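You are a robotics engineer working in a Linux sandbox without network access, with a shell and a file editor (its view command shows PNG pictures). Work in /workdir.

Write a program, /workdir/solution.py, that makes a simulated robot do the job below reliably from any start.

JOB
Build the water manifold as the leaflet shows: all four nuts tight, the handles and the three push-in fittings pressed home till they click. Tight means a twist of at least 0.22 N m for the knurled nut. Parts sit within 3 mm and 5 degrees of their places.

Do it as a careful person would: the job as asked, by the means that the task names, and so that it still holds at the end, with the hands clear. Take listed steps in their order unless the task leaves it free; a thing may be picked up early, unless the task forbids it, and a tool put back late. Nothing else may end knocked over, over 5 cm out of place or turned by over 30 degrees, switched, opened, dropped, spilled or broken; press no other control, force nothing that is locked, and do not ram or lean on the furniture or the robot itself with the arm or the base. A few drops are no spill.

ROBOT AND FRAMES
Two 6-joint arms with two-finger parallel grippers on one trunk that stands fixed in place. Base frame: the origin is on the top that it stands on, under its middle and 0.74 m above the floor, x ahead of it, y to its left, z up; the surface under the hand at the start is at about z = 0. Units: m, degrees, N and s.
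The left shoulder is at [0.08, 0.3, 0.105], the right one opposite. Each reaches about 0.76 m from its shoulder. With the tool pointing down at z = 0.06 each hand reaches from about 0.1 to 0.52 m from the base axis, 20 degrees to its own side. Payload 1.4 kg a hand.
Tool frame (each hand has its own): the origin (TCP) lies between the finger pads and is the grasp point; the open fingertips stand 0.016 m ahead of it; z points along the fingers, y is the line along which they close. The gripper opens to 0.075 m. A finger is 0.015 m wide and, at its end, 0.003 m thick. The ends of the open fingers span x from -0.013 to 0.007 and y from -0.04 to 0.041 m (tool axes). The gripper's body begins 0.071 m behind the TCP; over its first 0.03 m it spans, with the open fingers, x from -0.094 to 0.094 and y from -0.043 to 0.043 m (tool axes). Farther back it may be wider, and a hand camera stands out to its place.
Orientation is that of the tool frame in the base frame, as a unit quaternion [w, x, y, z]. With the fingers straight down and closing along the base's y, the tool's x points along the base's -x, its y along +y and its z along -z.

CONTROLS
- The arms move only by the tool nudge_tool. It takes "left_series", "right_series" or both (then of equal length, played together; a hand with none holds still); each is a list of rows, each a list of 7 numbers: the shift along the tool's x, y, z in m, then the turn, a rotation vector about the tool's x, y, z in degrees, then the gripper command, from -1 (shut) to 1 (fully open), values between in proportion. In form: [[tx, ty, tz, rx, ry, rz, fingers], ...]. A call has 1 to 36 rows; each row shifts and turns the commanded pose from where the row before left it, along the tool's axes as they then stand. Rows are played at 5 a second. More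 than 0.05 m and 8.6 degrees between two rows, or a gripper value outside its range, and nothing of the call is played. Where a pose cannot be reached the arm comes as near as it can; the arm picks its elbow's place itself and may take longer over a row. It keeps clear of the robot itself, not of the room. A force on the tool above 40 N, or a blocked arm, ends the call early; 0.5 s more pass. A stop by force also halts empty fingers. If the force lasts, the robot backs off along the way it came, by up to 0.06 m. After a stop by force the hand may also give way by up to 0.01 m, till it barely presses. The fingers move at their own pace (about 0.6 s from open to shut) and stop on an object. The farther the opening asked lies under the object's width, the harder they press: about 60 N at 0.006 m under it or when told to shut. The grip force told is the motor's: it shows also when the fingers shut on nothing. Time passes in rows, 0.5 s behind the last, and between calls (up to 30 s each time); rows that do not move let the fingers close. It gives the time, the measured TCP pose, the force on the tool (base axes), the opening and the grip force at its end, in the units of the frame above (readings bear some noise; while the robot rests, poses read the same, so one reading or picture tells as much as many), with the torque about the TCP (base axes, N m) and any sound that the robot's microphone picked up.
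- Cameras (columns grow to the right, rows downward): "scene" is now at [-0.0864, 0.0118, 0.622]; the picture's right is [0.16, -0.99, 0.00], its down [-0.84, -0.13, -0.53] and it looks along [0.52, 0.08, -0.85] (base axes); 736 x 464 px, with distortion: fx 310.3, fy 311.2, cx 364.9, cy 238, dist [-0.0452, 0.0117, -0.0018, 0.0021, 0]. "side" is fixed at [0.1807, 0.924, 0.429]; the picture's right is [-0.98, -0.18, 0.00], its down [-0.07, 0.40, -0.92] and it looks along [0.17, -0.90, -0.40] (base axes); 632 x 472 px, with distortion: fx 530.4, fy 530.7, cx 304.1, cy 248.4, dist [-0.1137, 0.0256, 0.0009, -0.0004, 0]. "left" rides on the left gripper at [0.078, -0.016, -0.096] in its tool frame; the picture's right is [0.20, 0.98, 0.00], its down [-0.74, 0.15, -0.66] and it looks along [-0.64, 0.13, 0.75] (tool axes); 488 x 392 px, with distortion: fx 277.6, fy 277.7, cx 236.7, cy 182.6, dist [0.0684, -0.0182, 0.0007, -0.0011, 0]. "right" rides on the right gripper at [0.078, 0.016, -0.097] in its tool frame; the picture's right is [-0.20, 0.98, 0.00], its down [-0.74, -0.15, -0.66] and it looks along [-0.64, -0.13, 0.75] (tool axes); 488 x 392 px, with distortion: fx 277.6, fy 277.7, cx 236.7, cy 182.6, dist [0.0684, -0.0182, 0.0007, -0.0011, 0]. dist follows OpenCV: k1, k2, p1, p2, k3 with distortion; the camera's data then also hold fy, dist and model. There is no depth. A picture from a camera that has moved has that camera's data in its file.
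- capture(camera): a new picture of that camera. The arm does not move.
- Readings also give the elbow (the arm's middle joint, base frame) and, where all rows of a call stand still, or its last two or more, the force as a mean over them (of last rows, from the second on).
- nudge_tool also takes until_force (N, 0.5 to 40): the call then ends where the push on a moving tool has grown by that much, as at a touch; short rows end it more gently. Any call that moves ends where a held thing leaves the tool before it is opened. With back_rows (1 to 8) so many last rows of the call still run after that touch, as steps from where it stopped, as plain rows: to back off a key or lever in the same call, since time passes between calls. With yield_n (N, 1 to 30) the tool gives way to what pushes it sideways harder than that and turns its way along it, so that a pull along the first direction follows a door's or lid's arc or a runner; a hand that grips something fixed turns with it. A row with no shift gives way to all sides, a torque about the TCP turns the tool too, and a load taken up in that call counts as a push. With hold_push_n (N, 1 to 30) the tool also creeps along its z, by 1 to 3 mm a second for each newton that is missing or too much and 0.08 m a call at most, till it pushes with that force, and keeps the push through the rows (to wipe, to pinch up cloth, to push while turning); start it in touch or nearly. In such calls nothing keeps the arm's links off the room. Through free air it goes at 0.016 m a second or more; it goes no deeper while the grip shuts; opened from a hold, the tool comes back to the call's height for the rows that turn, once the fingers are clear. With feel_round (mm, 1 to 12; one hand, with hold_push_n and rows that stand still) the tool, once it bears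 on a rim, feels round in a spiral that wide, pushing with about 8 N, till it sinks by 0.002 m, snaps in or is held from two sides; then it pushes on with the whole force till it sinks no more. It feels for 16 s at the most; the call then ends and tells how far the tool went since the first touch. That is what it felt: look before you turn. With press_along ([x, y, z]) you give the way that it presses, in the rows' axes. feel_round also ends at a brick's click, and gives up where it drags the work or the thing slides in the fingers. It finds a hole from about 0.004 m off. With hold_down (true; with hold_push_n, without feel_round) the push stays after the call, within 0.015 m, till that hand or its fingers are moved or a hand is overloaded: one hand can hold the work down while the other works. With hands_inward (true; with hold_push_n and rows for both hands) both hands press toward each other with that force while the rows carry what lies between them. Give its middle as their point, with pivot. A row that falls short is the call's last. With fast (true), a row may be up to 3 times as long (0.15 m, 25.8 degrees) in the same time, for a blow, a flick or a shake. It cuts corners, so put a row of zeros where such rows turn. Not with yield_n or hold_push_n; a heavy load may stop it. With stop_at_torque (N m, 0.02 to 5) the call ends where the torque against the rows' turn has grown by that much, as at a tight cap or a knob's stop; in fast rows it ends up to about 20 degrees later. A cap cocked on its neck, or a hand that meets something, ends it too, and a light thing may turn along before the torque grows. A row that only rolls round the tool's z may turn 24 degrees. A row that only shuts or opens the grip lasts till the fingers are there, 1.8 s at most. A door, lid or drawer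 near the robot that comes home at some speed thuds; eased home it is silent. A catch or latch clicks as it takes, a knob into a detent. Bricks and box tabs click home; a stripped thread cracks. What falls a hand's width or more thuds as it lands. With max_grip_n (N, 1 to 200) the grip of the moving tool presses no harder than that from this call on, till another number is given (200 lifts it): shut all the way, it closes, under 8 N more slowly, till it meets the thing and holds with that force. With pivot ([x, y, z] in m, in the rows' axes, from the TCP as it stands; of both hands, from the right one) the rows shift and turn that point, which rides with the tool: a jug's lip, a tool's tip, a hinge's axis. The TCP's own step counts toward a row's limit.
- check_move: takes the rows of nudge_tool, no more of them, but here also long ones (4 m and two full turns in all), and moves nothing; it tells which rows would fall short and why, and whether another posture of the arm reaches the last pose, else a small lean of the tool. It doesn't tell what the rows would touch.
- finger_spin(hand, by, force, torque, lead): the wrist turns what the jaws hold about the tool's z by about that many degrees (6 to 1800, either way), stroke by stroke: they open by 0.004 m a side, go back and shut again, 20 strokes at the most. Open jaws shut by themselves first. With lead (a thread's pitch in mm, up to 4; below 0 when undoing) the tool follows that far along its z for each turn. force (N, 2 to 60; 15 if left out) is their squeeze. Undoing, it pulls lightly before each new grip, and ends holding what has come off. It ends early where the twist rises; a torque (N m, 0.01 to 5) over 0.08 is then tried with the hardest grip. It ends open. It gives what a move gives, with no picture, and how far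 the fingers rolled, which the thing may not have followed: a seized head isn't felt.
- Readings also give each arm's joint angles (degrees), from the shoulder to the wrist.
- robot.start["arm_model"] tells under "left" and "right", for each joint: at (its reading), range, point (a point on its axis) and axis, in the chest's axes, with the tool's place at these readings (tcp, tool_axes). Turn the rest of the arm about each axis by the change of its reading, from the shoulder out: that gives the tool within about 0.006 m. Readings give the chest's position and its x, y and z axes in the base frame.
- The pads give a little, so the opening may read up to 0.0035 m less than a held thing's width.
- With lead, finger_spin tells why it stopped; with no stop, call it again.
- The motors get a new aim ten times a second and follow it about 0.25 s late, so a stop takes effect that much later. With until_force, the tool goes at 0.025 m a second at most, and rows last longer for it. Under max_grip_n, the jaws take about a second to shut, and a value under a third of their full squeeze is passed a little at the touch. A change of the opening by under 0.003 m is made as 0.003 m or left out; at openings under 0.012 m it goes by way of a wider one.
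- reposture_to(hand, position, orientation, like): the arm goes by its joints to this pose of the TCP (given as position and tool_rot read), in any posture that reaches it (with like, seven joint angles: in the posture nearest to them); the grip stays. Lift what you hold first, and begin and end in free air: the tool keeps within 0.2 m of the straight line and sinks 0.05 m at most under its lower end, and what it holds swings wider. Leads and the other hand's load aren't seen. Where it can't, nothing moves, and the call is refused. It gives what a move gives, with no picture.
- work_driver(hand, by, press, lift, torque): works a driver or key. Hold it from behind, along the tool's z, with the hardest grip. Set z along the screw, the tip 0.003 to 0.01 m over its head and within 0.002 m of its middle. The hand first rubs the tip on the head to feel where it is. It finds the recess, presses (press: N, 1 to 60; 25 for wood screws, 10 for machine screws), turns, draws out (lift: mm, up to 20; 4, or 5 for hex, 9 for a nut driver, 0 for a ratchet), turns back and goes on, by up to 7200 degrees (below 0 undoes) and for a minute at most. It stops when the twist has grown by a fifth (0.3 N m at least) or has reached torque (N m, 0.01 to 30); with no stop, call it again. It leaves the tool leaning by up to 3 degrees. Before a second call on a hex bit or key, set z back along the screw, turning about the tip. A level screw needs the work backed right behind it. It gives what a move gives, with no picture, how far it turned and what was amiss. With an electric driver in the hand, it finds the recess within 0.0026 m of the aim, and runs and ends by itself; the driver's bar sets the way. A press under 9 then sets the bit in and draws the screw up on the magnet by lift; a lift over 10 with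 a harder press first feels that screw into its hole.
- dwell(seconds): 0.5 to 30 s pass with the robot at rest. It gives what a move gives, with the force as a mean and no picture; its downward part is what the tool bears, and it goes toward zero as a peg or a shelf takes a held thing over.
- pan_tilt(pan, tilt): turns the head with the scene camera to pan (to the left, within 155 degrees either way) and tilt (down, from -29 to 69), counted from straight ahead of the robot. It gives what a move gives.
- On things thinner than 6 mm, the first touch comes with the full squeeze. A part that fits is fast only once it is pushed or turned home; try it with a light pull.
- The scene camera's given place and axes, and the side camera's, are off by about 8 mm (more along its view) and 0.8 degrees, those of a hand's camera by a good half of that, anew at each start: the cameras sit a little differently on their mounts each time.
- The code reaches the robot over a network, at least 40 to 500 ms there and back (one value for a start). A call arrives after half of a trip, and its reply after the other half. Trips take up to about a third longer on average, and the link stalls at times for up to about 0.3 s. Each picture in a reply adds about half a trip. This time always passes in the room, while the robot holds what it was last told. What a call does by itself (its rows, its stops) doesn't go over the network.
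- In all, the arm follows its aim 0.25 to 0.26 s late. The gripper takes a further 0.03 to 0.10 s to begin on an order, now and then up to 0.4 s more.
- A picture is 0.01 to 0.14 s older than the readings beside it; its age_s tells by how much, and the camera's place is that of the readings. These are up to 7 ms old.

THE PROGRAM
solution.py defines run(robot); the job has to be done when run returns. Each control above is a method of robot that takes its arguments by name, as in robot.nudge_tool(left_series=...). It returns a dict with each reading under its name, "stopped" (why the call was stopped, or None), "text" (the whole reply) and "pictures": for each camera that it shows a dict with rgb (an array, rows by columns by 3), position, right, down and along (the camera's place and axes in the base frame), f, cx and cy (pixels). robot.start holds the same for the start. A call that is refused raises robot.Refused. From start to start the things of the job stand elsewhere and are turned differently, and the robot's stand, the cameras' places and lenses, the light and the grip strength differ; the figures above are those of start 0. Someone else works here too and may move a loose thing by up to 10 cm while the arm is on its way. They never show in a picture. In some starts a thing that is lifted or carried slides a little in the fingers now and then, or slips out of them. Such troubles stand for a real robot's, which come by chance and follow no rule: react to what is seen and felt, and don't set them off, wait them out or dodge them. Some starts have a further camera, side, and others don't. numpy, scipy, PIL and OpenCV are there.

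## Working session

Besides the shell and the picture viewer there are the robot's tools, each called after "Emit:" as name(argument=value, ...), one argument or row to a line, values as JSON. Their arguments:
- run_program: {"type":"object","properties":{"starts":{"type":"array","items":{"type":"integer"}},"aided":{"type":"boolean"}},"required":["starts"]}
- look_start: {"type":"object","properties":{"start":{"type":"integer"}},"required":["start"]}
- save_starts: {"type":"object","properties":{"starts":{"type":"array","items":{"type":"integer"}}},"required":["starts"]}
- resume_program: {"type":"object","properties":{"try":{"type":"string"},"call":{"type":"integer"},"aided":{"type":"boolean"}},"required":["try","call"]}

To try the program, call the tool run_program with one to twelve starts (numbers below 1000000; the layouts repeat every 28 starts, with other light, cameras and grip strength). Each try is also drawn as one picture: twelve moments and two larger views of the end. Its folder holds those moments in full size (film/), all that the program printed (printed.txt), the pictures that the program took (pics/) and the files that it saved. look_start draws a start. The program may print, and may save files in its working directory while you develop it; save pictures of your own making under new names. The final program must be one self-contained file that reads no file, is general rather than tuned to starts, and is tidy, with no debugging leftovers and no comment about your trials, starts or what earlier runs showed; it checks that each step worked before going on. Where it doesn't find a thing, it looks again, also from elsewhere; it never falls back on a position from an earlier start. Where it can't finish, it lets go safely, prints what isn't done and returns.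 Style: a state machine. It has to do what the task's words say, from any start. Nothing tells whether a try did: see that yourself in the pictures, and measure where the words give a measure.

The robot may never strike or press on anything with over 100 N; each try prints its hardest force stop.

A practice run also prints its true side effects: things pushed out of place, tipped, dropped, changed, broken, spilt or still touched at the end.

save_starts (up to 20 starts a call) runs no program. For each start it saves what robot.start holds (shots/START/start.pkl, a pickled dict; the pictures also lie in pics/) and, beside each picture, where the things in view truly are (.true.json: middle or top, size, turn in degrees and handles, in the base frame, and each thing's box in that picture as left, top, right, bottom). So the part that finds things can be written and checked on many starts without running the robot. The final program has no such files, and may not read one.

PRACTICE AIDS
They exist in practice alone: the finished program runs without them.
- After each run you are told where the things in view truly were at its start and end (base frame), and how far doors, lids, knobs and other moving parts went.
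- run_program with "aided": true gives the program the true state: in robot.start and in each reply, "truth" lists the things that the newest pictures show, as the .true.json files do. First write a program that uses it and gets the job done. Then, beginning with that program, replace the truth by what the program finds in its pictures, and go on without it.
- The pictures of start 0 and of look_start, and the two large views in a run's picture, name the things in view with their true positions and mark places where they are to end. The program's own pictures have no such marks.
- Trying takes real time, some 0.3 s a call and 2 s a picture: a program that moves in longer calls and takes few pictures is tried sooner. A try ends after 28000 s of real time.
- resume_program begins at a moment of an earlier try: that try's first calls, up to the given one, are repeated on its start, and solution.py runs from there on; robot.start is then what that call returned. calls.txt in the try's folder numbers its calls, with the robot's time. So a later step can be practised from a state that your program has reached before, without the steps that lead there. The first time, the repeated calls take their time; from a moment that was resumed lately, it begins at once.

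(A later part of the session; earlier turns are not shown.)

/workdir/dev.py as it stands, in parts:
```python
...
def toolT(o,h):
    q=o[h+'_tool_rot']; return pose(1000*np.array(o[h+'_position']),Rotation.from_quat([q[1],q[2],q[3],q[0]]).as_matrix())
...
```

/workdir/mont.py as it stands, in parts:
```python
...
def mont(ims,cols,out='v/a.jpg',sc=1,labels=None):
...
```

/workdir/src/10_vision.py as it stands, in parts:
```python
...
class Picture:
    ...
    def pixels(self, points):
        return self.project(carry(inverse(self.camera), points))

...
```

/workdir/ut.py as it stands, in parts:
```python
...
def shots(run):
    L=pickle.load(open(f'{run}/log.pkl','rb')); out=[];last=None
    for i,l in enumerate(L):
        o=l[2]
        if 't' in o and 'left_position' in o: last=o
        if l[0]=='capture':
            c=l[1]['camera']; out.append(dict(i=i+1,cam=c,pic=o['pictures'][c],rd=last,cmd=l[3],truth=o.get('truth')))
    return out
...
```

```bash
cd /workdir && for f in x0.py solution.py dev.py ut.py tr.py mont.py ba.py fing0.py det0.py arm1.py; do echo "#### $f"; cat $f; done
```

```text
#### x0.py
import time, pickle
class X:
    def __init__(s,robot):
        s.r=robot; s.last=robot.start; s.log=[]; s.quiet=False
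        s.cmd={h:s.meas(h) for h in('left','right')}; s.g={'left':1,'right':1}
    def meas(s,h): return np.array(s.last[h+'_position']),Rq(s.last[h+'_tool_rot'])
    def call(s,n,**k):
        o=getattr(s.r,n)(**k)
        if 'left_position' in o: s.last=o
        s.log.append((n,k,dict(o),dict(s.cmd)))
        return o
    def go(s,h,p,R=None,g=None,step=.03,hold=0,joint=False,**k):
        p0,R0=s.cmd[h]; p=np.array(p,float); R=R0 if R is None else R
        if g is not None: s.g[h]=g
        q0,q1=ik(h,p0,R0),ik(h,p,R)
        if not ok(q1): print('UNREACH',p,q1); return
        rv=Rot.from_matrix(R0.T@R).as_rotvec()
        n=int(max(1,np.ceil(np.linalg.norm(p-p0)/step),np.ceil(np.degrees(np.linalg.norm(rv))/7)))
        if joint: n=int(max(n,np.abs(q1-q0).max()/5))
        P=[fk(h,q0+(q1-q0)*(i+1)/n) if joint else (p0+(p-p0)*(i+1)/n,R0@Rot.from_rotvec(rv*(i+1)/n).as_matrix()) for i in range(n)]
        rows=[]
        for pn,Rn in P:
            rows.append([*map(float,R0.T@(pn-p0)),*map(float,np.degrees(Rot.from_matrix(R0.T@Rn).as_rotvec())),s.g[h]]); p0,R0=pn,Rn
        rows+=[[0,0,0,0,0,0,s.g[h]]]*hold
        s.cmd[h]=(p,R)
        for i in range(0,len(rows),36): o=s.call('nudge_tool',**{h+'_series':rows[i:i+36]},**k)
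        s.show(h,o)
        if o['stopped'] and 'measured one' in o['stopped']: s.cmd[h]=s.meas(h)
        return o
    def show(s,h,o):
        pm,Rm=s.meas(h); p,R=s.cmd[h]
        ex=[l for l in o['text'].split('\n') if not l.startswith(('left_','right_','chest','t:','head pan')) and 'joints allow' not in l]
        if s.quiet and not ex: return
        print(len(s.log),h[0],o['t'],(p*1e3).round(1),'err',((pm-p)*1e3).round(1),'dq',(Q(o,h)-ik(h,p,R)).round(1),'F',o[h+'_ft_force'],o[h+'_torque'][2],'o',o[h+'_opening'],*ex)
    def cap(s,c): return s.call('capture',camera=c)
    def save(s): pickle.dump(s.log,open('log.pkl','wb'))
#### solution.py
import numpy as np
from scipy.spatial.transform import Rotation as Rot
def Rq(q): return Rot.from_quat([q[1],q[2],q[3],q[0]]).as_matrix()
def rx(a): c,s=np.cos(np.radians(a)),np.sin(np.radians(a)); return np.array([[1,0,0],[0,c,-s],[0,s,c]])
def ry(a): c,s=np.cos(np.radians(a)),np.sin(np.radians(a)); return np.array([[c,0,s],[0,1,0],[-s,0,c]])
def rz(a): c,s=np.cos(np.radians(a)),np.sin(np.radians(a)); return np.array([[c,-s,0],[s,c,0],[0,0,1]])
def down(yaw=0,pitch=0,roll=0): return rz(yaw)@ry(180-pitch)@rz(roll)
SG={'left':-1,'right':1}
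L1,L2,A2,L3,L4,OFF=.264,.2522,13.76,.074,.1663,.044
def fk(h,q,frames=False):
    s=SG[h]; R=rz(s*q[0]); p=np.array([.06,-.3*s,.105]); F=[(p,s*R[:,2])]
    p=p+R@[.02,0,0]; F.append((p,R[:,1]))
    R=R@ry(q[1]); p=p+R@[0,0,L1]; F.append((p,R[:,1]))
    R=R@ry(q[2]); p=p+R@ry(-A2)@[0,0,L2]; F.append((p,R[:,1]))
    R=R@ry(q[3]); p=p+R@[0,0,L3]; F.append((p,s*R[:,0]))
    R=R@rx(s*(q[4]-90)); F.append((p,s*R[:,2])); R=R@rz(s*q[5]); p=p+R@[OFF,0,L4]
    return (p,R,F) if frames else (p,R)
LO=np.array([-148,-88,2,-88,2,-118.]);HI=np.array([173,118,175,88,178,118.])
def ik(h,p,R):
    s=SG[h]; w=p-R@[OFF,0,L4]-[.06,-.3*s,.105]
    az=np.degrees(np.arctan2(w[1],w[0])); M=rz(-az)@R
    pit=np.degrees(np.arctan2(M[0,2],M[2,2]))%360
    N=ry(-pit)@M; q5=np.degrees(np.arctan2(-N[1,2],N[2,2])); N=rx(-q5)@N; q6=np.degrees(np.arctan2(N[1,0],N[0,0]))
    r=np.hypot(w[0],w[1])-.02-L3*np.sin(np.radians(pit)); z=w[2]-L3*np.cos(np.radians(pit))
    c=(r*r+z*z-L1*L1-L2*L2)/(2*L1*L2)
    if abs(c)>1: return None
    e=np.arccos(c); q2=np.degrees(np.arctan2(r,z)-np.arctan2(L2*np.sin(e),L1+L2*np.cos(e))); q3=np.degrees(e)+A2
    return np.array([s*az,q2,q3,pit-q2-q3,90+s*q5,s*q6])
def ok(q,m=1): return q is not None and (q>LO+m).all() and (q<HI-m).all()
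def Q(o,h): return np.delete(o[h+'_joint angles'],2)
import time, pickle
class X:
    def __init__(s,robot):
        s.r=robot; s.last=robot.start; s.log=[]; s.quiet=False
        s.cmd={h:s.meas(h) for h in('left','right')}; s.g={'left':1,'right':1}
    def meas(s,h): return np.array(s.last[h+'_position']),Rq(s.last[h+'_tool_rot'])
    def call(s,n,**k):
        o=getattr(s.r,n)(**k)
        if 'left_position' in o: s.last=o
        s.log.append((n,k,dict(o),dict(s.cmd)))
        return o
    def go(s,h,p,R=None,g=None,step=.03,hold=0,joint=False,**k):
        p0,R0=s.cmd[h]; p=np.array(p,float); R=R0 if R is None else R
        if g is not None: s.g[h]=g
        q0,q1=ik(h,p0,R0),ik(h,p,R)
        if not ok(q1): print('UNREACH',p,q1); return
        rv=Rot.from_matrix(R0.T@R).as_rotvec()
        n=int(max(1,np.ceil(np.linalg.norm(p-p0)/step),np.ceil(np.degrees(np.linalg.norm(rv))/7)))
        if joint: n=int(max(n,np.abs(q1-q0).max()/5))
        P=[fk(h,q0+(q1-q0)*(i+1)/n) if joint else (p0+(p-p0)*(i+1)/n,R0@Rot.from_rotvec(rv*(i+1)/n).as_matrix()) for i in range(n)]
        rows=[]
        for pn,Rn in P:
            rows.append([*map(float,R0.T@(pn-p0)),*map(float,np.degrees(Rot.from_matrix(R0.T@Rn).as_rotvec())),s.g[h]]); p0,R0=pn,Rn
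        rows+=[[0,0,0,0,0,0,s.g[h]]]*hold
        s.cmd[h]=(p,R)
        for i in range(0,len(rows),36): o=s.call('nudge_tool',**{h+'_series':rows[i:i+36]},**k)
        s.show(h,o)
        if o['stopped'] and 'measured one' in o['stopped']: s.cmd[h]=s.meas(h)
        return o
    def show(s,h,o):
        pm,Rm=s.meas(h); p,R=s.cmd[h]
        ex=[l for l in o['text'].split('\n') if not l.startswith(('left_','right_','chest','t:','head pan')) and 'joints allow' not in l]
        if s.quiet and not ex: return
        print(len(s.log),h[0],o['t'],(p*1e3).round(1),'err',((pm-p)*1e3).round(1),'dq',(Q(o,h)-ik(h,p,R)).round(1),'F',o[h+'_ft_force'],o[h+'_torque'][2],'o',o[h+'_opening'],*ex)
    def cap(s,c): return s.call('capture',camera=c)
    def save(s): pickle.dump(s.log,open('log.pkl','wb'))
def path(x,h,P,**k):
    p0,R0=x.cmd[h];rows=[]
    for pn,Rn in P:
        rows.append([*map(float,R0.T@(pn-p0)),*map(float,np.degrees(Rot.from_matrix(R0.T@Rn).as_rotvec())),x.g[h]]); p0,R0=pn,Rn
    x.cmd[h]=(p0,R0); return x.call('nudge_tool',**{h+'_series':rows},**k)
def run(robot):
    x=X(robot); x.quiet=True; h='right'
    rng=np.random.default_rng(1)
    try:
        x.go(h,[.3,-.3,.22],down(0,20),joint=True)
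        for p,yaw in (([.27,-.14,.14],30),([.3,-.08,.13],70),([.28,-.12,.13],10)):
            x.go(h,p,down(yaw),joint=True); x.cap(h)
            for t in (.5,.5,1,3): x.call('dwell',seconds=t)
            x.cap(h)
        p,R=x.cmd[h]; q0=ik(h,p,R)
        for j in range(6):
            for d in (.3,.6,.9,1.2,1.5,1.2,.9,.6,.3,0):
                q=q0.copy(); q[j]+=d*(-1 if j in(1,2) else 1); path(x,h,[fk(h,q)]*2)
                if d in(1.5,0) or j==0: x.cap(h)
        for amp,n,rep in ((0,0,1),(1.5,8,1),(1.5,8,2),(1.0,14,2),(2.5,16,1)):
            for k in range(8):
                q=ik(h,p+rng.uniform(-.003,.003,3),R)
                path(x,h,[fk(h,q+amp*np.array([.5,.7,-.7,1,1,1])*(1-i/n)*(-1)**i) for i in range(n) for _ in range(rep)]+[fk(h,q)]*3)
                if k%2: x.cap(h)
    finally: x.save()
#### dev.py
import os
os.environ['OMP_NUM_THREADS']=os.environ['OPENBLAS_NUM_THREADS']='1'
import glob as _g,pickle,json,os,time,sys
for _f in sorted(_g.glob('/workdir/src/*.py')): exec(compile(open(_f).read(),_f,'exec'))
from mont import mont
from ut import shots
import glob
np.set_printoptions(suppress=True,linewidth=200,precision=3)
def toolT(o,h):
    q=o[h+'_tool_rot']; return pose(1000*np.array(o[h+'_position']),Rotation.from_quat([q[1],q[2],q[3],q[0]]).as_matrix())
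def draw(pic,items,sc=2,crop=None):
    im=cv2.resize(np.clip(pic.rgb[...,::-1],0,255).astype(np.uint8),None,fx=sc,fy=sc,interpolation=cv2.INTER_CUBIC)
    for solids,view in items:
        o=Outline(pic,solids,view).search(3); s=o.support()
        for p,v in zip(o.pixels,s): cv2.circle(im,tuple(np.rint(((p+.5)*sc-.5)*8).astype(int).tolist()),8,(0,255,0) if v>.4 else (255,0,255),-1,cv2.LINE_AA,3)
    if crop is not None: im=im[int(crop[1]*sc):int(crop[3]*sc),int(crop[0]*sc):int(crop[2]*sc)]
    return im
#### ut.py
import pickle,numpy as np,cv2,json,glob,os
from kin import *
from mont import mont
np.set_printoptions(suppress=True,linewidth=200,precision=4)
def shots(run):
    L=pickle.load(open(f'{run}/log.pkl','rb')); out=[];last=None
    for i,l in enumerate(L):
        o=l[2]
        if 't' in o and 'left_position' in o: last=o
        if l[0]=='capture':
            c=l[1]['camera']; out.append(dict(i=i+1,cam=c,pic=o['pictures'][c],rd=last,cmd=l[3],truth=o.get('truth')))
    return out
def camRT(p): 
    R=np.array([p['right'],p['down'],p['along']]).T; u,_,v=np.linalg.svd(R)
    return u@v,np.array(p['position'])
def projc(p,X):
    x=X[...,0]/X[...,2];y=X[...,1]/X[...,2];k1,k2,p1,p2,k3=p['dist'];r=x*x+y*y;d=1+r*(k1+r*(k2+r*k3))
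    return np.stack([p['f']*(x*d+2*p1*x*y+p2*(r+2*x*x))+p['cx'],p['fy']*(y*d+p1*(r+2*y*y)+2*p2*x*y)+p['cy']],-1)
def proj(p,X,RT=None):
    R,t=RT or camRT(p); return projc(p,(np.asarray(X)-t)@R)
def rayc(p,uv):
    K=np.array([[p['f'],0,p['cx']],[0,p['fy'],p['cy']],[0,0,1]])
    n=cv2.undistortPoints(np.array(uv,float).reshape(-1,1,2),K,np.array(p['dist'])).reshape(-1,2)
    return np.c_[n,np.ones(len(n))]
def onz(p,uv,z,RT=None):
    R,t=RT or camRT(p); d=rayc(p,uv)@R.T; return t+d*((z-t[2])/d[:,2])[:,None]
#### tr.py
import json,glob,os
def truth(s):
    T={}
    for f in glob.glob(f'shots/{s}/pics/*.true.json'):
        for t in json.load(open(f))['things']:
            T[(t['name'],tuple(t.get('centre',t.get('top',[0]))))]=t
    return T
if __name__=='__main__':
    names=set()
    for s in range(28):
        if not os.path.exists(f'shots/{s}'): continue
        T=truth(s)
        names|={(k[0],tuple(t['size'])) for k,t in T.items()}
        if s in (0,2,12,26,19,21,23): print(s,len(T),' '.join(f"{k[0].split()[-1][0]}({k[1][0]*1000:.0f},{k[1][1]*1000:.0f})" for k in sorted(T)))
    print(names)
#### mont.py
import sys,cv2,numpy as np,glob,os
def mont(ims,cols,out='v/a.jpg',sc=1,labels=None):
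    o=[]
    for i,im in enumerate(ims):
        im=cv2.resize(im,None,fx=sc,fy=sc,interpolation=cv2.INTER_CUBIC if sc>1 else cv2.INTER_AREA)
        if labels: cv2.putText(im,str(labels[i]),(3,14),0,.5,(0,255,255),1)
        o.append(im)
    H=max(i.shape[0] for i in o);W=max(i.shape[1] for i in o)
    o=[np.pad(i,((0,H-i.shape[0]),(0,W-i.shape[1]),(0,0))) for i in o]
    while len(o)%cols: o.append(o[0]*0)
    cv2.imwrite(out,np.vstack([np.hstack(o[i:i+cols]) for i in range(0,len(o),cols)]),[1,93])
if __name__=='__main__':
    fs=sys.argv[3:]
    mont([cv2.imread(f) for f in fs],int(sys.argv[1]),sc=float(sys.argv[2]),labels=[os.path.basename(f)[:-4] for f in fs])
#### ba.py
"""offline geometry refinement: views = [dict(pic, view_of(v), prior, v, make(G)->solids)]"""
from dev import *
def bary(o,solids,view):
    I=np.zeros((len(o.points),2),int);F=np.zeros(len(o.points));off=np.cumsum([0]+[len(s.points) for s in solids])
    for n in set(o.owners):
        s=solids[n];seen=carry(view,s.points);ring,nx=s.sides(seen[:,:2]/seen[:,2:]*o.picture.focal)
        r=o.owners==n;P=o.points[r];A=s.points[ring];D=s.points[nx]-A
        f=np.clip(((P[:,None]-A)*D).sum(-1)/((D*D).sum(-1)+1e-12),0,1);k=norm(A+f[...,None]*D-P[:,None],axis=-1).argmin(1)
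        I[r]=np.c_[ring[k],nx[k]]+off[n];F[r]=f[np.arange(len(k)),k]
    return I,F
def refine(G,make,views,fixed=(),sched=(3,3,2,2,1.5,1.2,1,.8,.7,.7,.7),minshare=.3,damp=3.):
    keys=[k for k in G if k not in fixed]
    for sg in sched:
        cache={};H=np.eye(len(keys))*damp;b=np.zeros(len(keys));sh=[]
        for V in views:
            tag=V.get('tag')
            if tag not in cache:
                mk=(lambda g:make(g)) if tag is None else (lambda g:make(g,tag))
                M=mk(G);P0=np.concatenate([s.points for s in M])
                cache[tag]=M,np.array([(np.concatenate([s.points for s in mk({**G,k:G[k]+.01})])-P0) for k in keys])
            M,dP=cache[tag]
            f=fit_outline(V['pic'],M,V['view_of'],V['prior'],reach=V.pop('reach',0),start=V.get('v'));V['v']=v=f.values;V['fit']=f;sh.append(f.share)
            if f.share<minshare: continue
            T=V['view_of'](v);o=Outline(V['pic'],M,T).search(max(3,int(2.5*sg)));I,F=bary(o,M,T)
            Jp=np.stack([o.travel(V['view_of'](v+.01*u)) for u in np.eye(len(v))],1)/.01
            d=dP[:,I[:,0]]*(1-F)[:,None]+dP[:,I[:,1]]*F[:,None]
            Jg=(((V['pic'].project(carry(T,o.points+d))-o.pixels)*o.normals).sum(-1)/.01).T
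            gap,w=o.match(np.zeros(len(F)),sg);Bp=np.linalg.inv(V['prior'])
            A=np.linalg.inv(Jp.T@(Jp*w[:,None])+Bp);C=Jg.T@(Jp*w[:,None])
            H+=Jg.T@(Jg*w[:,None])-C@A@C.T;b+=Jg.T@(w*gap)-C@A@(Jp.T@(w*gap)-Bp@v)
        x=np.linalg.solve(H,b)
        for k,d in zip(keys,x):G[k]+=d
        print('%.1f:%.3f/%.2f'%(sg,np.median(sh),np.abs(x).max()),end=' ',flush=True)
    sd=np.sqrt(np.diag(np.linalg.inv(H)))
    print('\n'+', '.join('%s=%.2f%s'%(k,G[k],'?' if s>.25 else '') for k,s in zip(keys,sd)))
    return G
#### fing0.py
from ba import *
S=shots('runs/006_start1');s=[s for s in S if s['cam']=='right'][0];pic=Picture(s['pic']);pic.camera=C=inverse(toolT(s['rd'],'right'))@pic.given
pic.camera=C=shifted(C,[0,.7,0])
px=lambda L:(np.array(L,float)+[0,200]-.5)/2
def onplane(L,n,d):
    r=pic.rays(px(L));e=C[:3,3];return e+r*((d-e@n)/(r@n))[:,None]
Y=np.array([0,1.,0]);fr=onplane([(632,72),(802,392)],Y,37.5);n=np.cross(fr[1]-fr[0],Y);print(fr)
Fm=np.r_[onplane([(62,468),(108,385),(262,207),(313,127)],n,n@fr[0]),onplane([(324,125),(339,157),(358,425)],Y,-37.5)]+[0,37.5,0]
Fp=np.r_[onplane([(708,475),(630,110),(629,72)],Y,37.5),onplane([(640,68),(698,141),(945,320)],n,n@fr[0])]-[0,37.5,0]
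Fp[0]=Fm[-1]*[1,0,1];Fp[1]=Fm[-2]*[1,0,1]
X=np.r_[Fm,Fp];print(X.round(1).tolist())
def fingers(X,h,op):
    a,b=X[:7]-[0,op/2,0],X[7:]+[0,op/2,0]
    return [Ridge(p if h=='right' else (p*[1,-1,1])[::-1],'dark') for p in(a,b)]
cams=[]
for st in(0,1,4,9):
    S=shots(f'runs/006_start{st}')
    for h in('left','right'):
        L=[s for s in S if s['cam']==h][-6:];cams.append(dict(st=st,h=h,pics=[(Picture(s['pic']),1e3*s['rd'][h+'_opening']) for s in L],C=inverse(toolT(L[0]['rd'],h))@Picture(L[0]['pic']).given))
for st in range(28):
    if st in(22,0,1,4,9):continue
    d=pickle.load(open(f'shots/{st}/start.pkl','rb'))
    for h in('left','right'): p=Picture(d['pictures'][h]);cams.append(dict(st=st,h=h,pics=[(p,1e3*d[h+'_opening'])],C=inverse(toolT(d,h))@p.given))
for h in('left','right'):
    A=np.array([unscrew(c['C']) for c in cams if c['h']==h]);print(h,A.mean(0),A.std(0))
prior=np.diag([3,3,3,.35,.35,.35])**2;Bp=np.linalg.inv(prior)
for it,sg in enumerate((4,4,3,3,2,2,1.5,1,1,.7,.7,.7,.7,.7,.7)):
    H=np.eye(X.size)*.3;b=np.zeros(X.size)
    for c in cams:
        vo=lambda v:inverse(nudged(c['C'],v))
        if it in(0,6): c['v']=fit_outline(c['pics'][0][0],fingers(X,c['h'],75),vo,prior,reach=21).values
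        v=c['v'];JP=[];JG=[];GA=[];W=[]
        for p,op in c['pics']:
            M=fingers(X,c['h'],op);P0=np.concatenate([m.points for m in M]);dP=np.array([np.concatenate([m.points for m in fingers(X+.01*u.reshape(-1,3),c['h'],op)])-P0 for u in np.eye(X.size)])
            T=vo(v);o=Outline(p,M,T).search(max(3,int(2.5*sg)));I,F=bary(o,M,T)
            JP.append(np.stack([o.travel(vo(v+.01*u)) for u in np.eye(6)],1)/.01)
            d=dP[:,I[:,0]]*(1-F)[:,None]+dP[:,I[:,1]]*F[:,None]
            JG.append((((p.project(carry(T,o.points+d))-o.pixels)*o.normals).sum(-1)/.01).T);g,w=o.match(np.zeros(len(F)),sg);GA.append(g);W.append(w)
        Jp,Jg,gap,w=map(np.concatenate,(JP,JG,GA,W));A=np.linalg.inv(Jp.T@(Jp*w[:,None])+Bp);Cc=Jg.T@(Jp*w[:,None]);r=Jp.T@(w*gap)-Bp@v
        H+=Jg.T@(Jg*w[:,None])-Cc@A@Cc.T;b+=Jg.T@(w*gap)-Cc@A@r;c['back']=A,Cc,r;c['q']=(w.mean(),np.sqrt((w*gap**2).sum()/w.sum()))
    x=np.linalg.solve(H,b);X=X+x.reshape(-1,3)
    for c in cams: A,Cc,r=c['back'];c['v']=c['v']+A@(r-Cc.T@x)
print(X.round(1).tolist(),np.abs(x).max())
for c in cams[:8]:print(c['st'],c['h'],c['v'],np.array(c['q']),np.sqrt(np.diag(c['back'][0])))
for h in('left','right'):A=np.array([c['v'] for c in cams if c['h']==h]);print(A.mean(0),A.std(0))
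print(np.sort([c['q'][0] for c in cams])[:8])
pickle.dump({(c['st'],c['h']):nudged(c['C'],c['v']) for c in cams},open('mounts.pkl','wb'));np.save('fingers.npy',X)
#### det0.py
from dev import *
from tr import truth
ims=[]
for st in map(int,sys.argv[1:]):
    d=pickle.load(open(f'shots/{st}/start.pkl','rb'));pic=Picture(d['pictures']['scene']);t=time.time()
    B,f=find_board(pic);B0=on_bench([B[0,3],B[1,3],bearing(B[:3,0])]);pic.camera=B0@inverse(B)@pic.camera
    ov=Overview(pic,(-150,-650),(820,650),3.);items=[(BOARD,inverse(pic.camera)@B0),(LEAFLET,inverse(pic.camera)@B0@pose([220,60,0]))];print(st,unscrew(B),f.share)
    for k in KINDS:
        c=sorted(candidates(ov,k,placed([block([-95,-160,0],[95,160,45])],B0)),key=lambda c:-c[1]*c[2]);n={'red handle':2,'blue handle':2}.get(k.name,1 if k.rest else 4)
        print(' ',k.name,' '.join('(%.0f,%.0f %.2f %.2f)'%(*p,a,b) for p,a,b in c[:n+1]))
        items+=[(k.seen_at(p),inverse(pic.camera)) for p,a,b in c[:n]]
    print(time.time()-t);ims.append(draw(pic,items,sc=3.5,crop=(100,20,640,340)))
mont(ims,1)
#### arm1.py
exec(open('arm0.py').read().split('import itertools')[0])
MT=pickle.load(open('mounts.pkl','rb'))
A=np.array([unscrew(v['C']) for v in V if v['st']==1 and v['h']=='right']);print(A.std(0))
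CN={}
for st in(0,1,4,9):
  for h in('left','right'):
    A=np.array([unscrew(v['C']) for v in V if v['st']==st and v['h']==h]);CN[st,h]=screw(np.median(A,0));print(st,h,np.median(A,0),np.median(np.abs(A-np.median(A,0)),0))
for v in V:
    T=v['B']@inverse(v['view']);v['T']=toolT(v['rd'],v['h'])@v['C']@inverse(CN[v['st'],v['h']]);v['q']=qof(v['T'],v['h'])
def cols(v):
    h=v['h'];p,R,F=kin.fk(h,v['q'],True);p=p*1e3;F=[(a*1e3,b) for a,b in F];d=np.pi/180
    rot=lambda at,ax:np.r_[np.cross(ax,p-at)*d,ax]
    J=[rot(*f) for f in F];q=v['q'];q0=np.array([35,25,75,80,90,0]);c={}
    for k in range(3): e=np.eye(3)[k];c['bt%d'%k]=np.r_[e,0,0,0];c['tt%d'%k]=np.r_[R[:,k],0,0,0];c['tr%d'%k]=rot(p,R[:,k]);c['wr%d'%k]=rot(p,e)
    for k in range(2): c['br%d'%k]=rot(F[0][0],np.eye(3)[k])
    for j in range(6):
        c['off%d'%j]=J[j];c['gain%d'%j]=J[j]*(q[j]-q0[j])/100;c['hy%d'%j]=J[j]*(q-v['qc'])[j]
        for m in(2,)[:j]: c['s%d_%d'%(m,j)]=J[j]*np.sin(m*q[j]*d);c['c%d_%d'%(m,j)]=J[j]*np.cos(m*q[j]*d)
    for j in(1,2,3,4): c['grav%d'%j]=J[j]*v['g'][j]
    for j in(0,1,2,3):
        e=F[j+1][0]-F[j][0];e/=norm(e);c['len%d'%j]=np.r_[e,0,0,0];c['tw%d'%j]=rot(F[j][0],e);c['bend%d'%j]=rot(F[j+1][0],np.cross(e,F[1][1]))
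    c['lat']=np.r_[F[1][1],0,0,0]
    return c
names=list(cols(V[0]));n=len(names);sts=[0,1,4,9];N=8*n+13;Hs=np.zeros((N,N));bs=np.zeros(N);rows=[]
for v in V:
    B=pose([310,-100,0]);T=B@inverse(v['view'])@inverse(MT[v['st'],v['h']]);r=difference(T,v['T'])
    J=np.zeros((6,N));k=sts.index(v['st']);a=2*k+(v['h']=='left');J[:,a*n:(a+1)*n]=np.array(list(cols(v).values())).T
    J[0,8*n+3*k]=J[1,8*n+3*k+1]=J[2,-1]=-1;J[:,8*n+3*k+2]=-np.r_[np.cross(UP,T[:3,3]-B[:3,3])*np.pi/180,UP];rows.append((J,r))
sd=np.array([.3,.3,.3,.08,.08,.08])
for J,r in rows: Hs+=J.T@(J/sd[:,None]**2);bs+=J.T@(r/sd**2)
var=np.ones(n)
for it in range(150):
    S=np.linalg.inv(Hs+np.diag(1/np.r_[np.tile(var,8),np.tile([25,25,1],4),100]));x=S@bs
    g=(1-np.diag(S)[:8*n].reshape(8,n)/var).sum(0);var=np.maximum((x[:8*n].reshape(8,n)**2).sum(0)/np.maximum(g,1e-9),1e-8)
print('rms',np.std([r-J@x for J,r in rows],0),'board',x[8*n:],np.sqrt(np.diag(S))[-4:])
for i,k in enumerate(names):
    if g[i]>2.5:print(k,'%.2f g%.1f'%(var[i]**.5,g[i]),x[:8*n].reshape(8,n)[:,i].round(2))
```

View /workdir/start0/pics/000_scene.png

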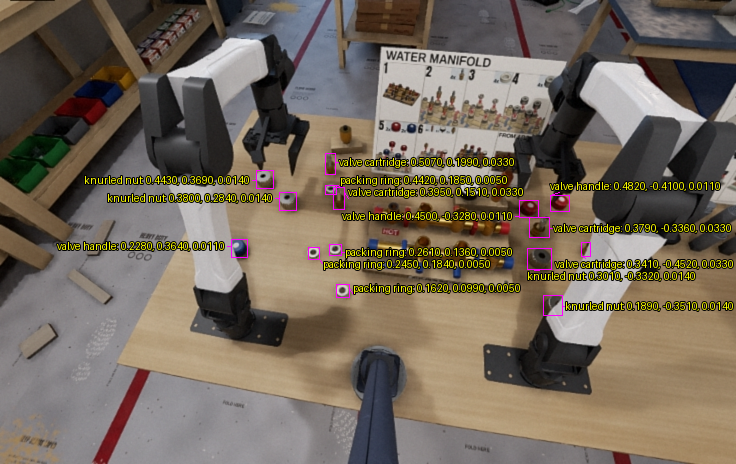

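```bash
cd /workdir && ls runs runs/005_start0/pics | head -120 | tr '\n' ' '; python3 -c "
from ut import *
S=shots('runs/005_start0')
print(len(S))
mont([s['pic']['rgb'][...,::-1].copy() for s in S if s['cam'] in('left','right')],6,sc=.55,labels=[i for i,s in enumerate(S) if s['cam'] in('left','right')])
"
```

```text
runs: 003_start2 004_start0 005_start0 006_start0 006_start1 006_start4 006_start9 007_start0 007_start9  runs/005_start0/pics: 000_left.json 000_left.png 000_right.json 000_right.png 000_scene.json 000_scene.png 000_side.json 000_side.png 005_scene.json 005_scene.png 009_right.json 009_right.png 011_right.json 011_right.png 013_right.json 013_right.png 015_right.json 015_right.png 018_right.json 018_right.png 020_right.json 020_right.png 022_right.json 022_right.png 024_right.json 024_right.png 027_right.json 027_right.png 029_right.json 029_right.png 031_right.json 031_right.png 033_right.json 033_right.png 036_right.json 036_right.png 038_right.json 038_right.png 040_right.json 040_right.png 042_right.json 042_right.png 044_right.json 044_right.png 047_right.json 047_right.png 049_left.json 049_left.png 052_left.json 052_left.png 054_left.json 054_left.png 056_left.json 056_left.png 058_left.json 058_left.png 061_left.json 061_left.png 063_left.json 063_left.png 065_left.json 065_left.png 27
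```

View /workdir/v/a.jpg

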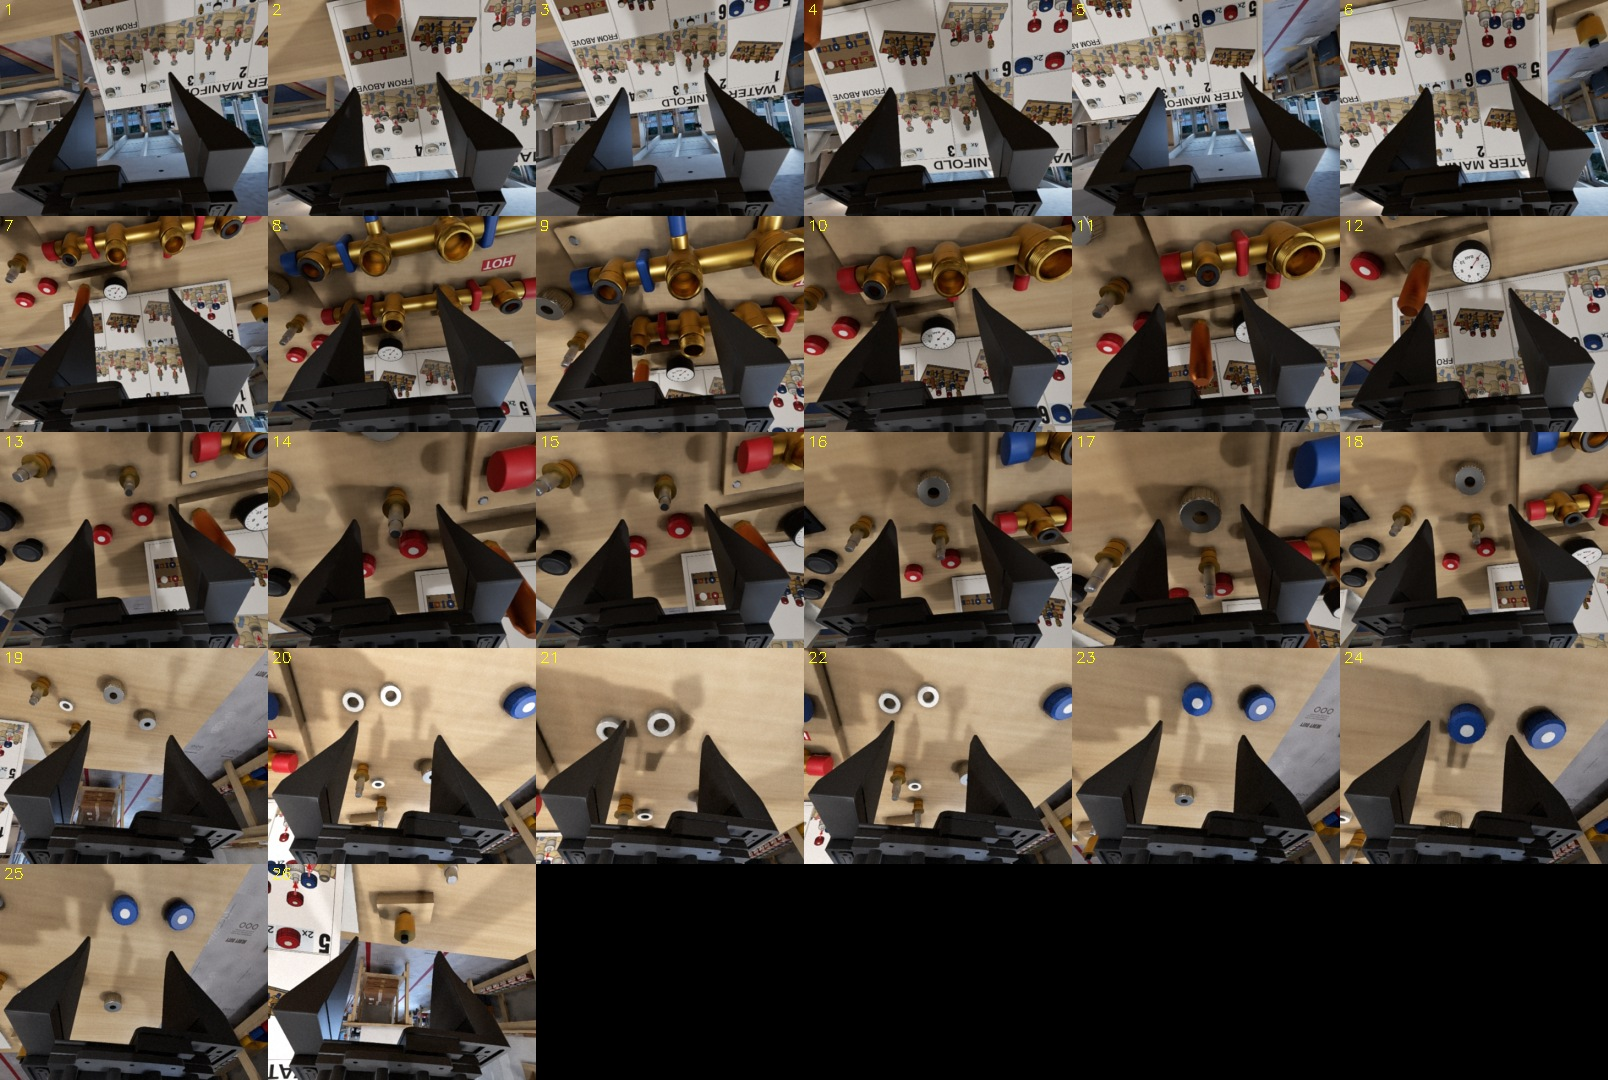

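```bash
cd /workdir && sed -n 1,22p arm0.py; time python3 arm1.py | tail -24
```

```text
from dev import *
import kin
from scipy.optimize import least_squares
G,V=pickle.load(open('geo1.pkl','rb'))
def FK(h,q): p,R=kin.fk(h,q); return pose(p*1e3,R)
def qof(T,h): return kin.ik(h,T[:3,3]/1e3,T[:3,:3])
def grav(h,q):
    p,R,F=kin.fk(h,q,True)
    ms=[(1,1.3,(F[1][0]+F[2][0])/2),(2,.9,(F[2][0]+F[3][0])/2),(3,.45,(F[3][0]+F[4][0])/2),(4,.35,F[4][0]+R[:,2]*.03),(5,.5,F[4][0]+R[:,2]*.07+R[:,0]*.01)]
    return np.array([sum(np.cross(c-F[j][0],[0,0,-9.81*m])@F[j][1] for l,m,c in ms if l>=j) for j in range(6)])
for v in V:
    h=v['h'];v['q']=kin.Q(v['rd'],h);v['qc']=kin.ik(h,*v['cmd'][h]);v['g']=grav(h,v['q'])
import itertools
ims=[]
for st in(0,1,4,9):
    W=[v for v in V if v['st']==st]
    def res(x,out=False):
        B=pose([310+x[0],-100+x[1],x[2]],rz(x[3]));r=[];dq=[]
        for v in W:
            y=x[4:][(v['h']=='left')*12:][:12]
            T=B@inverse(v['view'])@inverse(v['C']@screw(y[6:12]))
            r.append(difference(T,FK(v['h'],v['q']+y[:6]))); 
off1 0.97 g7.7 [0.33 0.87 0.69 1.18 0.7  0.28 0.62 1.9 ]
gain1 0.15 g2.8 [ 0.02  0.09  0.17 -0.02  0.04  0.1   0.1   0.03]
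hy1 0.05 g5.0 [ 0.06 -0.01  0.    0.02  0.07  0.04  0.01  0.02]
off2 0.44 g5.7 [ 0.43  0.64  0.25 -0.15 -0.09  0.63  0.11  0.05]
gain2 0.31 g6.0 [-0.12 -0.23 -0.29 -0.34 -0.21 -0.23 -0.17 -0.43]
off3 1.33 g7.8 [ 0.53  0.76 -3.23 -0.47 -0.82  1.19  0.13  0.2 ]
s2_3 0.23 g5.5 [ 0.34 -0.05  0.23 -0.11  0.32 -0.01  0.01  0.  ]
hy4 0.20 g6.1 [-0.14 -0.29  0.08  0.   -0.02 -0.2   0.07  0.28]
c2_4 1.87 g6.7 [ 0.23 -2.04  1.81  1.1  -0.27 -2.45  2.32  1.81]
off5 2.38 g7.3 [-0.21 -0.39  1.33  1.4   1.68  0.65  4.16  4.1 ]
hy5 0.22 g7.2 [0.31 0.2  0.1  0.09 0.28 0.28 0.18 0.09]
s2_5 0.04 g5.0 [-0.02 -0.03  0.   -0.01  0.07 -0.02  0.05  0.01]
grav3 0.45 g6.6 [-0.    0.49  0.06  0.45  0.18  0.61  0.58  0.39]
grav4 2.13 g6.9 [ 0.59 -1.54  3.22  1.13  2.15  0.82  2.12  2.65]
tw0 0.17 g4.0 [-0.15 -0.17  0.2   0.02 -0.02 -0.11 -0.01  0.06]
bend0 0.68 g6.1 [ 0.06 -0.81 -0.03  0.5   0.7  -0.48 -0.75  0.81]
tw1 0.20 g5.9 [-0.02  0.08 -0.06  0.37 -0.14 -0.15  0.19  0.06]
bend1 0.09 g3.5 [ 0.09 -0.06 -0.04 -0.02  0.02  0.01  0.06  0.09]
len2 0.66 g3.1 [-0.25  0.69  0.57  0.68  0.04  0.03  0.11 -0.07]
tw2 0.17 g3.6 [-0.01  0.15  0.04  0.14  0.2   0.04 -0.06  0.11]
bend2 0.15 g4.4 [ 0.01  0.12 -0.11 -0.06  0.01 -0.08  0.25 -0.02]
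len3 1.25 g4.7 [-1.11 -1.36 -1.13 -0.26 -0.35  0.79 -1.51  0.02]
tw3 0.92 g3.4 [-0.52  0.49 -0.02  0.85  0.74  0.48  0.36 -0.84]
lat 1.28 g4.6 [-1.09  1.65 -0.27  0.62 -0.97  0.45 -0.69 -1.29]
real	0m1.993s
user	0m1.848s
sys	0m0.088s
```

```bash
cd /workdir && python3 -c "
from dev import *
d=pickle.load(open('shots/0/start.pkl','rb'))
print({k:v for k,v in d.items() if k not in('pictures','text','arm_model')})
L=pickle.load(open('runs/007_start0/log.pkl','rb'))
print({k:v for k,v in L[1][2].items() if k not in('pictures','text')})
print({k:(v if k!='pictures' else {c:{a:b for a,b in p.items() if a!='rgb'} for c,p in v.items()}) for k,v in L[2][2].items() if k not in('text',)})
ims=[]
for s in (0,1,3,5,6,7):
    d=pickle.load(open(f'shots/{s}/start.pkl','rb'))
    if 'side' in d['pictures']:
        p=Picture(d['pictures']['side']);
        h=min(('left','right'),key=lambda h:norm(toolT(d,h)[:3,3]-p.camera[:3,3]));c=p.pixels(toolT(d,h)[:3,3]+[0,0,70]).astype(int)
        ims.append(p.rgb[max(0,c[1]-110):c[1]+110,max(0,c[0]-110):c[0]+110,::-1].astype(np.uint8))
mont(ims[:3],3,sc=2)
"
```

```text
{'stopped': None, 't': 0.0, 'left_position': [0.3981, 0.2967, 0.1122], 'left_tool_rot': [-0.008, -0.001, 1.0, -0.003], 'left_ft_force': [0.6, 0.1, 0.2], 'left_torque': [-0.02, -0.04, 0.0], 'left_opening': 0.075, 'left_grip_force': 0.1, 'left_joint angles': [0.4, 25.6, 0.0, 76.2, 79.1, 89.7, 0.5], 'left_elbow': [0.1942, 0.2989, 0.343], 'right_position': [0.3986, -0.2965, 0.1193], 'right_tool_rot': [-0.015, 0.0, 1.0, 0.003], 'right_ft_force': [-0.1, -0.4, -0.5], 'right_torque': [0.02, 0.02, -0.04], 'right_opening': 0.075, 'right_grip_force': 0.1, 'right_joint angles': [0.4, 26.6, 0.0, 73.3, 81.8, 89.6, 0.4], 'right_elbow': [0.1981, -0.2991, 0.341], 'chest position': [-0.0001, 0.0001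, 0.1047], 'chest axes': [[1.0, 0.0, 0.0], [0.0, 1.0, 0.0], [0.0, 0.0, 1.0]], 'head pan, tilt': [9.1, 58.0]}
{'stopped': None, 't': 3.9, 'left_position': [0.3981, 0.2968, 0.1122], 'left_tool_rot': [-0.008, -0.001, 1.0, -0.003], 'left_ft_force': [1.2, -0.3, 0.1], 'left_torque': [0.0, -0.02, 0.03], 'left_opening': 0.075, 'left_grip_force': 0.1, 'left_joint angles': [0.4, 25.6, 0.0, 76.2, 79.1, 89.7, 0.5], 'left_elbow': [0.1942, 0.2989, 0.343], 'right_position': [0.2696, -0.1401, 0.1402], 'right_tool_rot': [0.0, -0.258, 0.966, 0.003], 'right_ft_force': [-5.0, -6.3, -4.4], 'right_torque': [0.05, -0.12, -0.02], 'right_opening': 0.075, 'right_grip_force': 0.0, 'right_joint angles': [36.2, 7.7, 0.0, 93.0, 79.3, 89.7, 6.2], 'right_elbow': [0.105, -0.2669, 0.367], "right joints allow a turn about the tool's z of": [110.0, -130.0], 'chest position': [-0.0001, 0.0001, 0.1047], 'chest axes': [[1.0, 0.0, 0.0], [0.0, 1.0, 0.0], [0.0, 0.0, 1.0]], 'head pan, tilt': [9.1, 58.0]}
{'stopped': None, 'taken': '', 'pictures': {'right': {'position': array([ 0.193, -0.166,  0.237]), 'right': array([-0.313,  0.95 ,  0.006]), 'down': array([0.719, 0.233, 0.655]), 'along': array([ 0.621,  0.209, -0.756]), 'f': 277.6, 'cx': 236.7, 'cy': 182.6, 'fy': 277.7, 'dist': array([ 0.068, -0.018,  0.001, -0.001,  0.   ]), 'model': 'radial', 'age_s': 0.027}}}
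```

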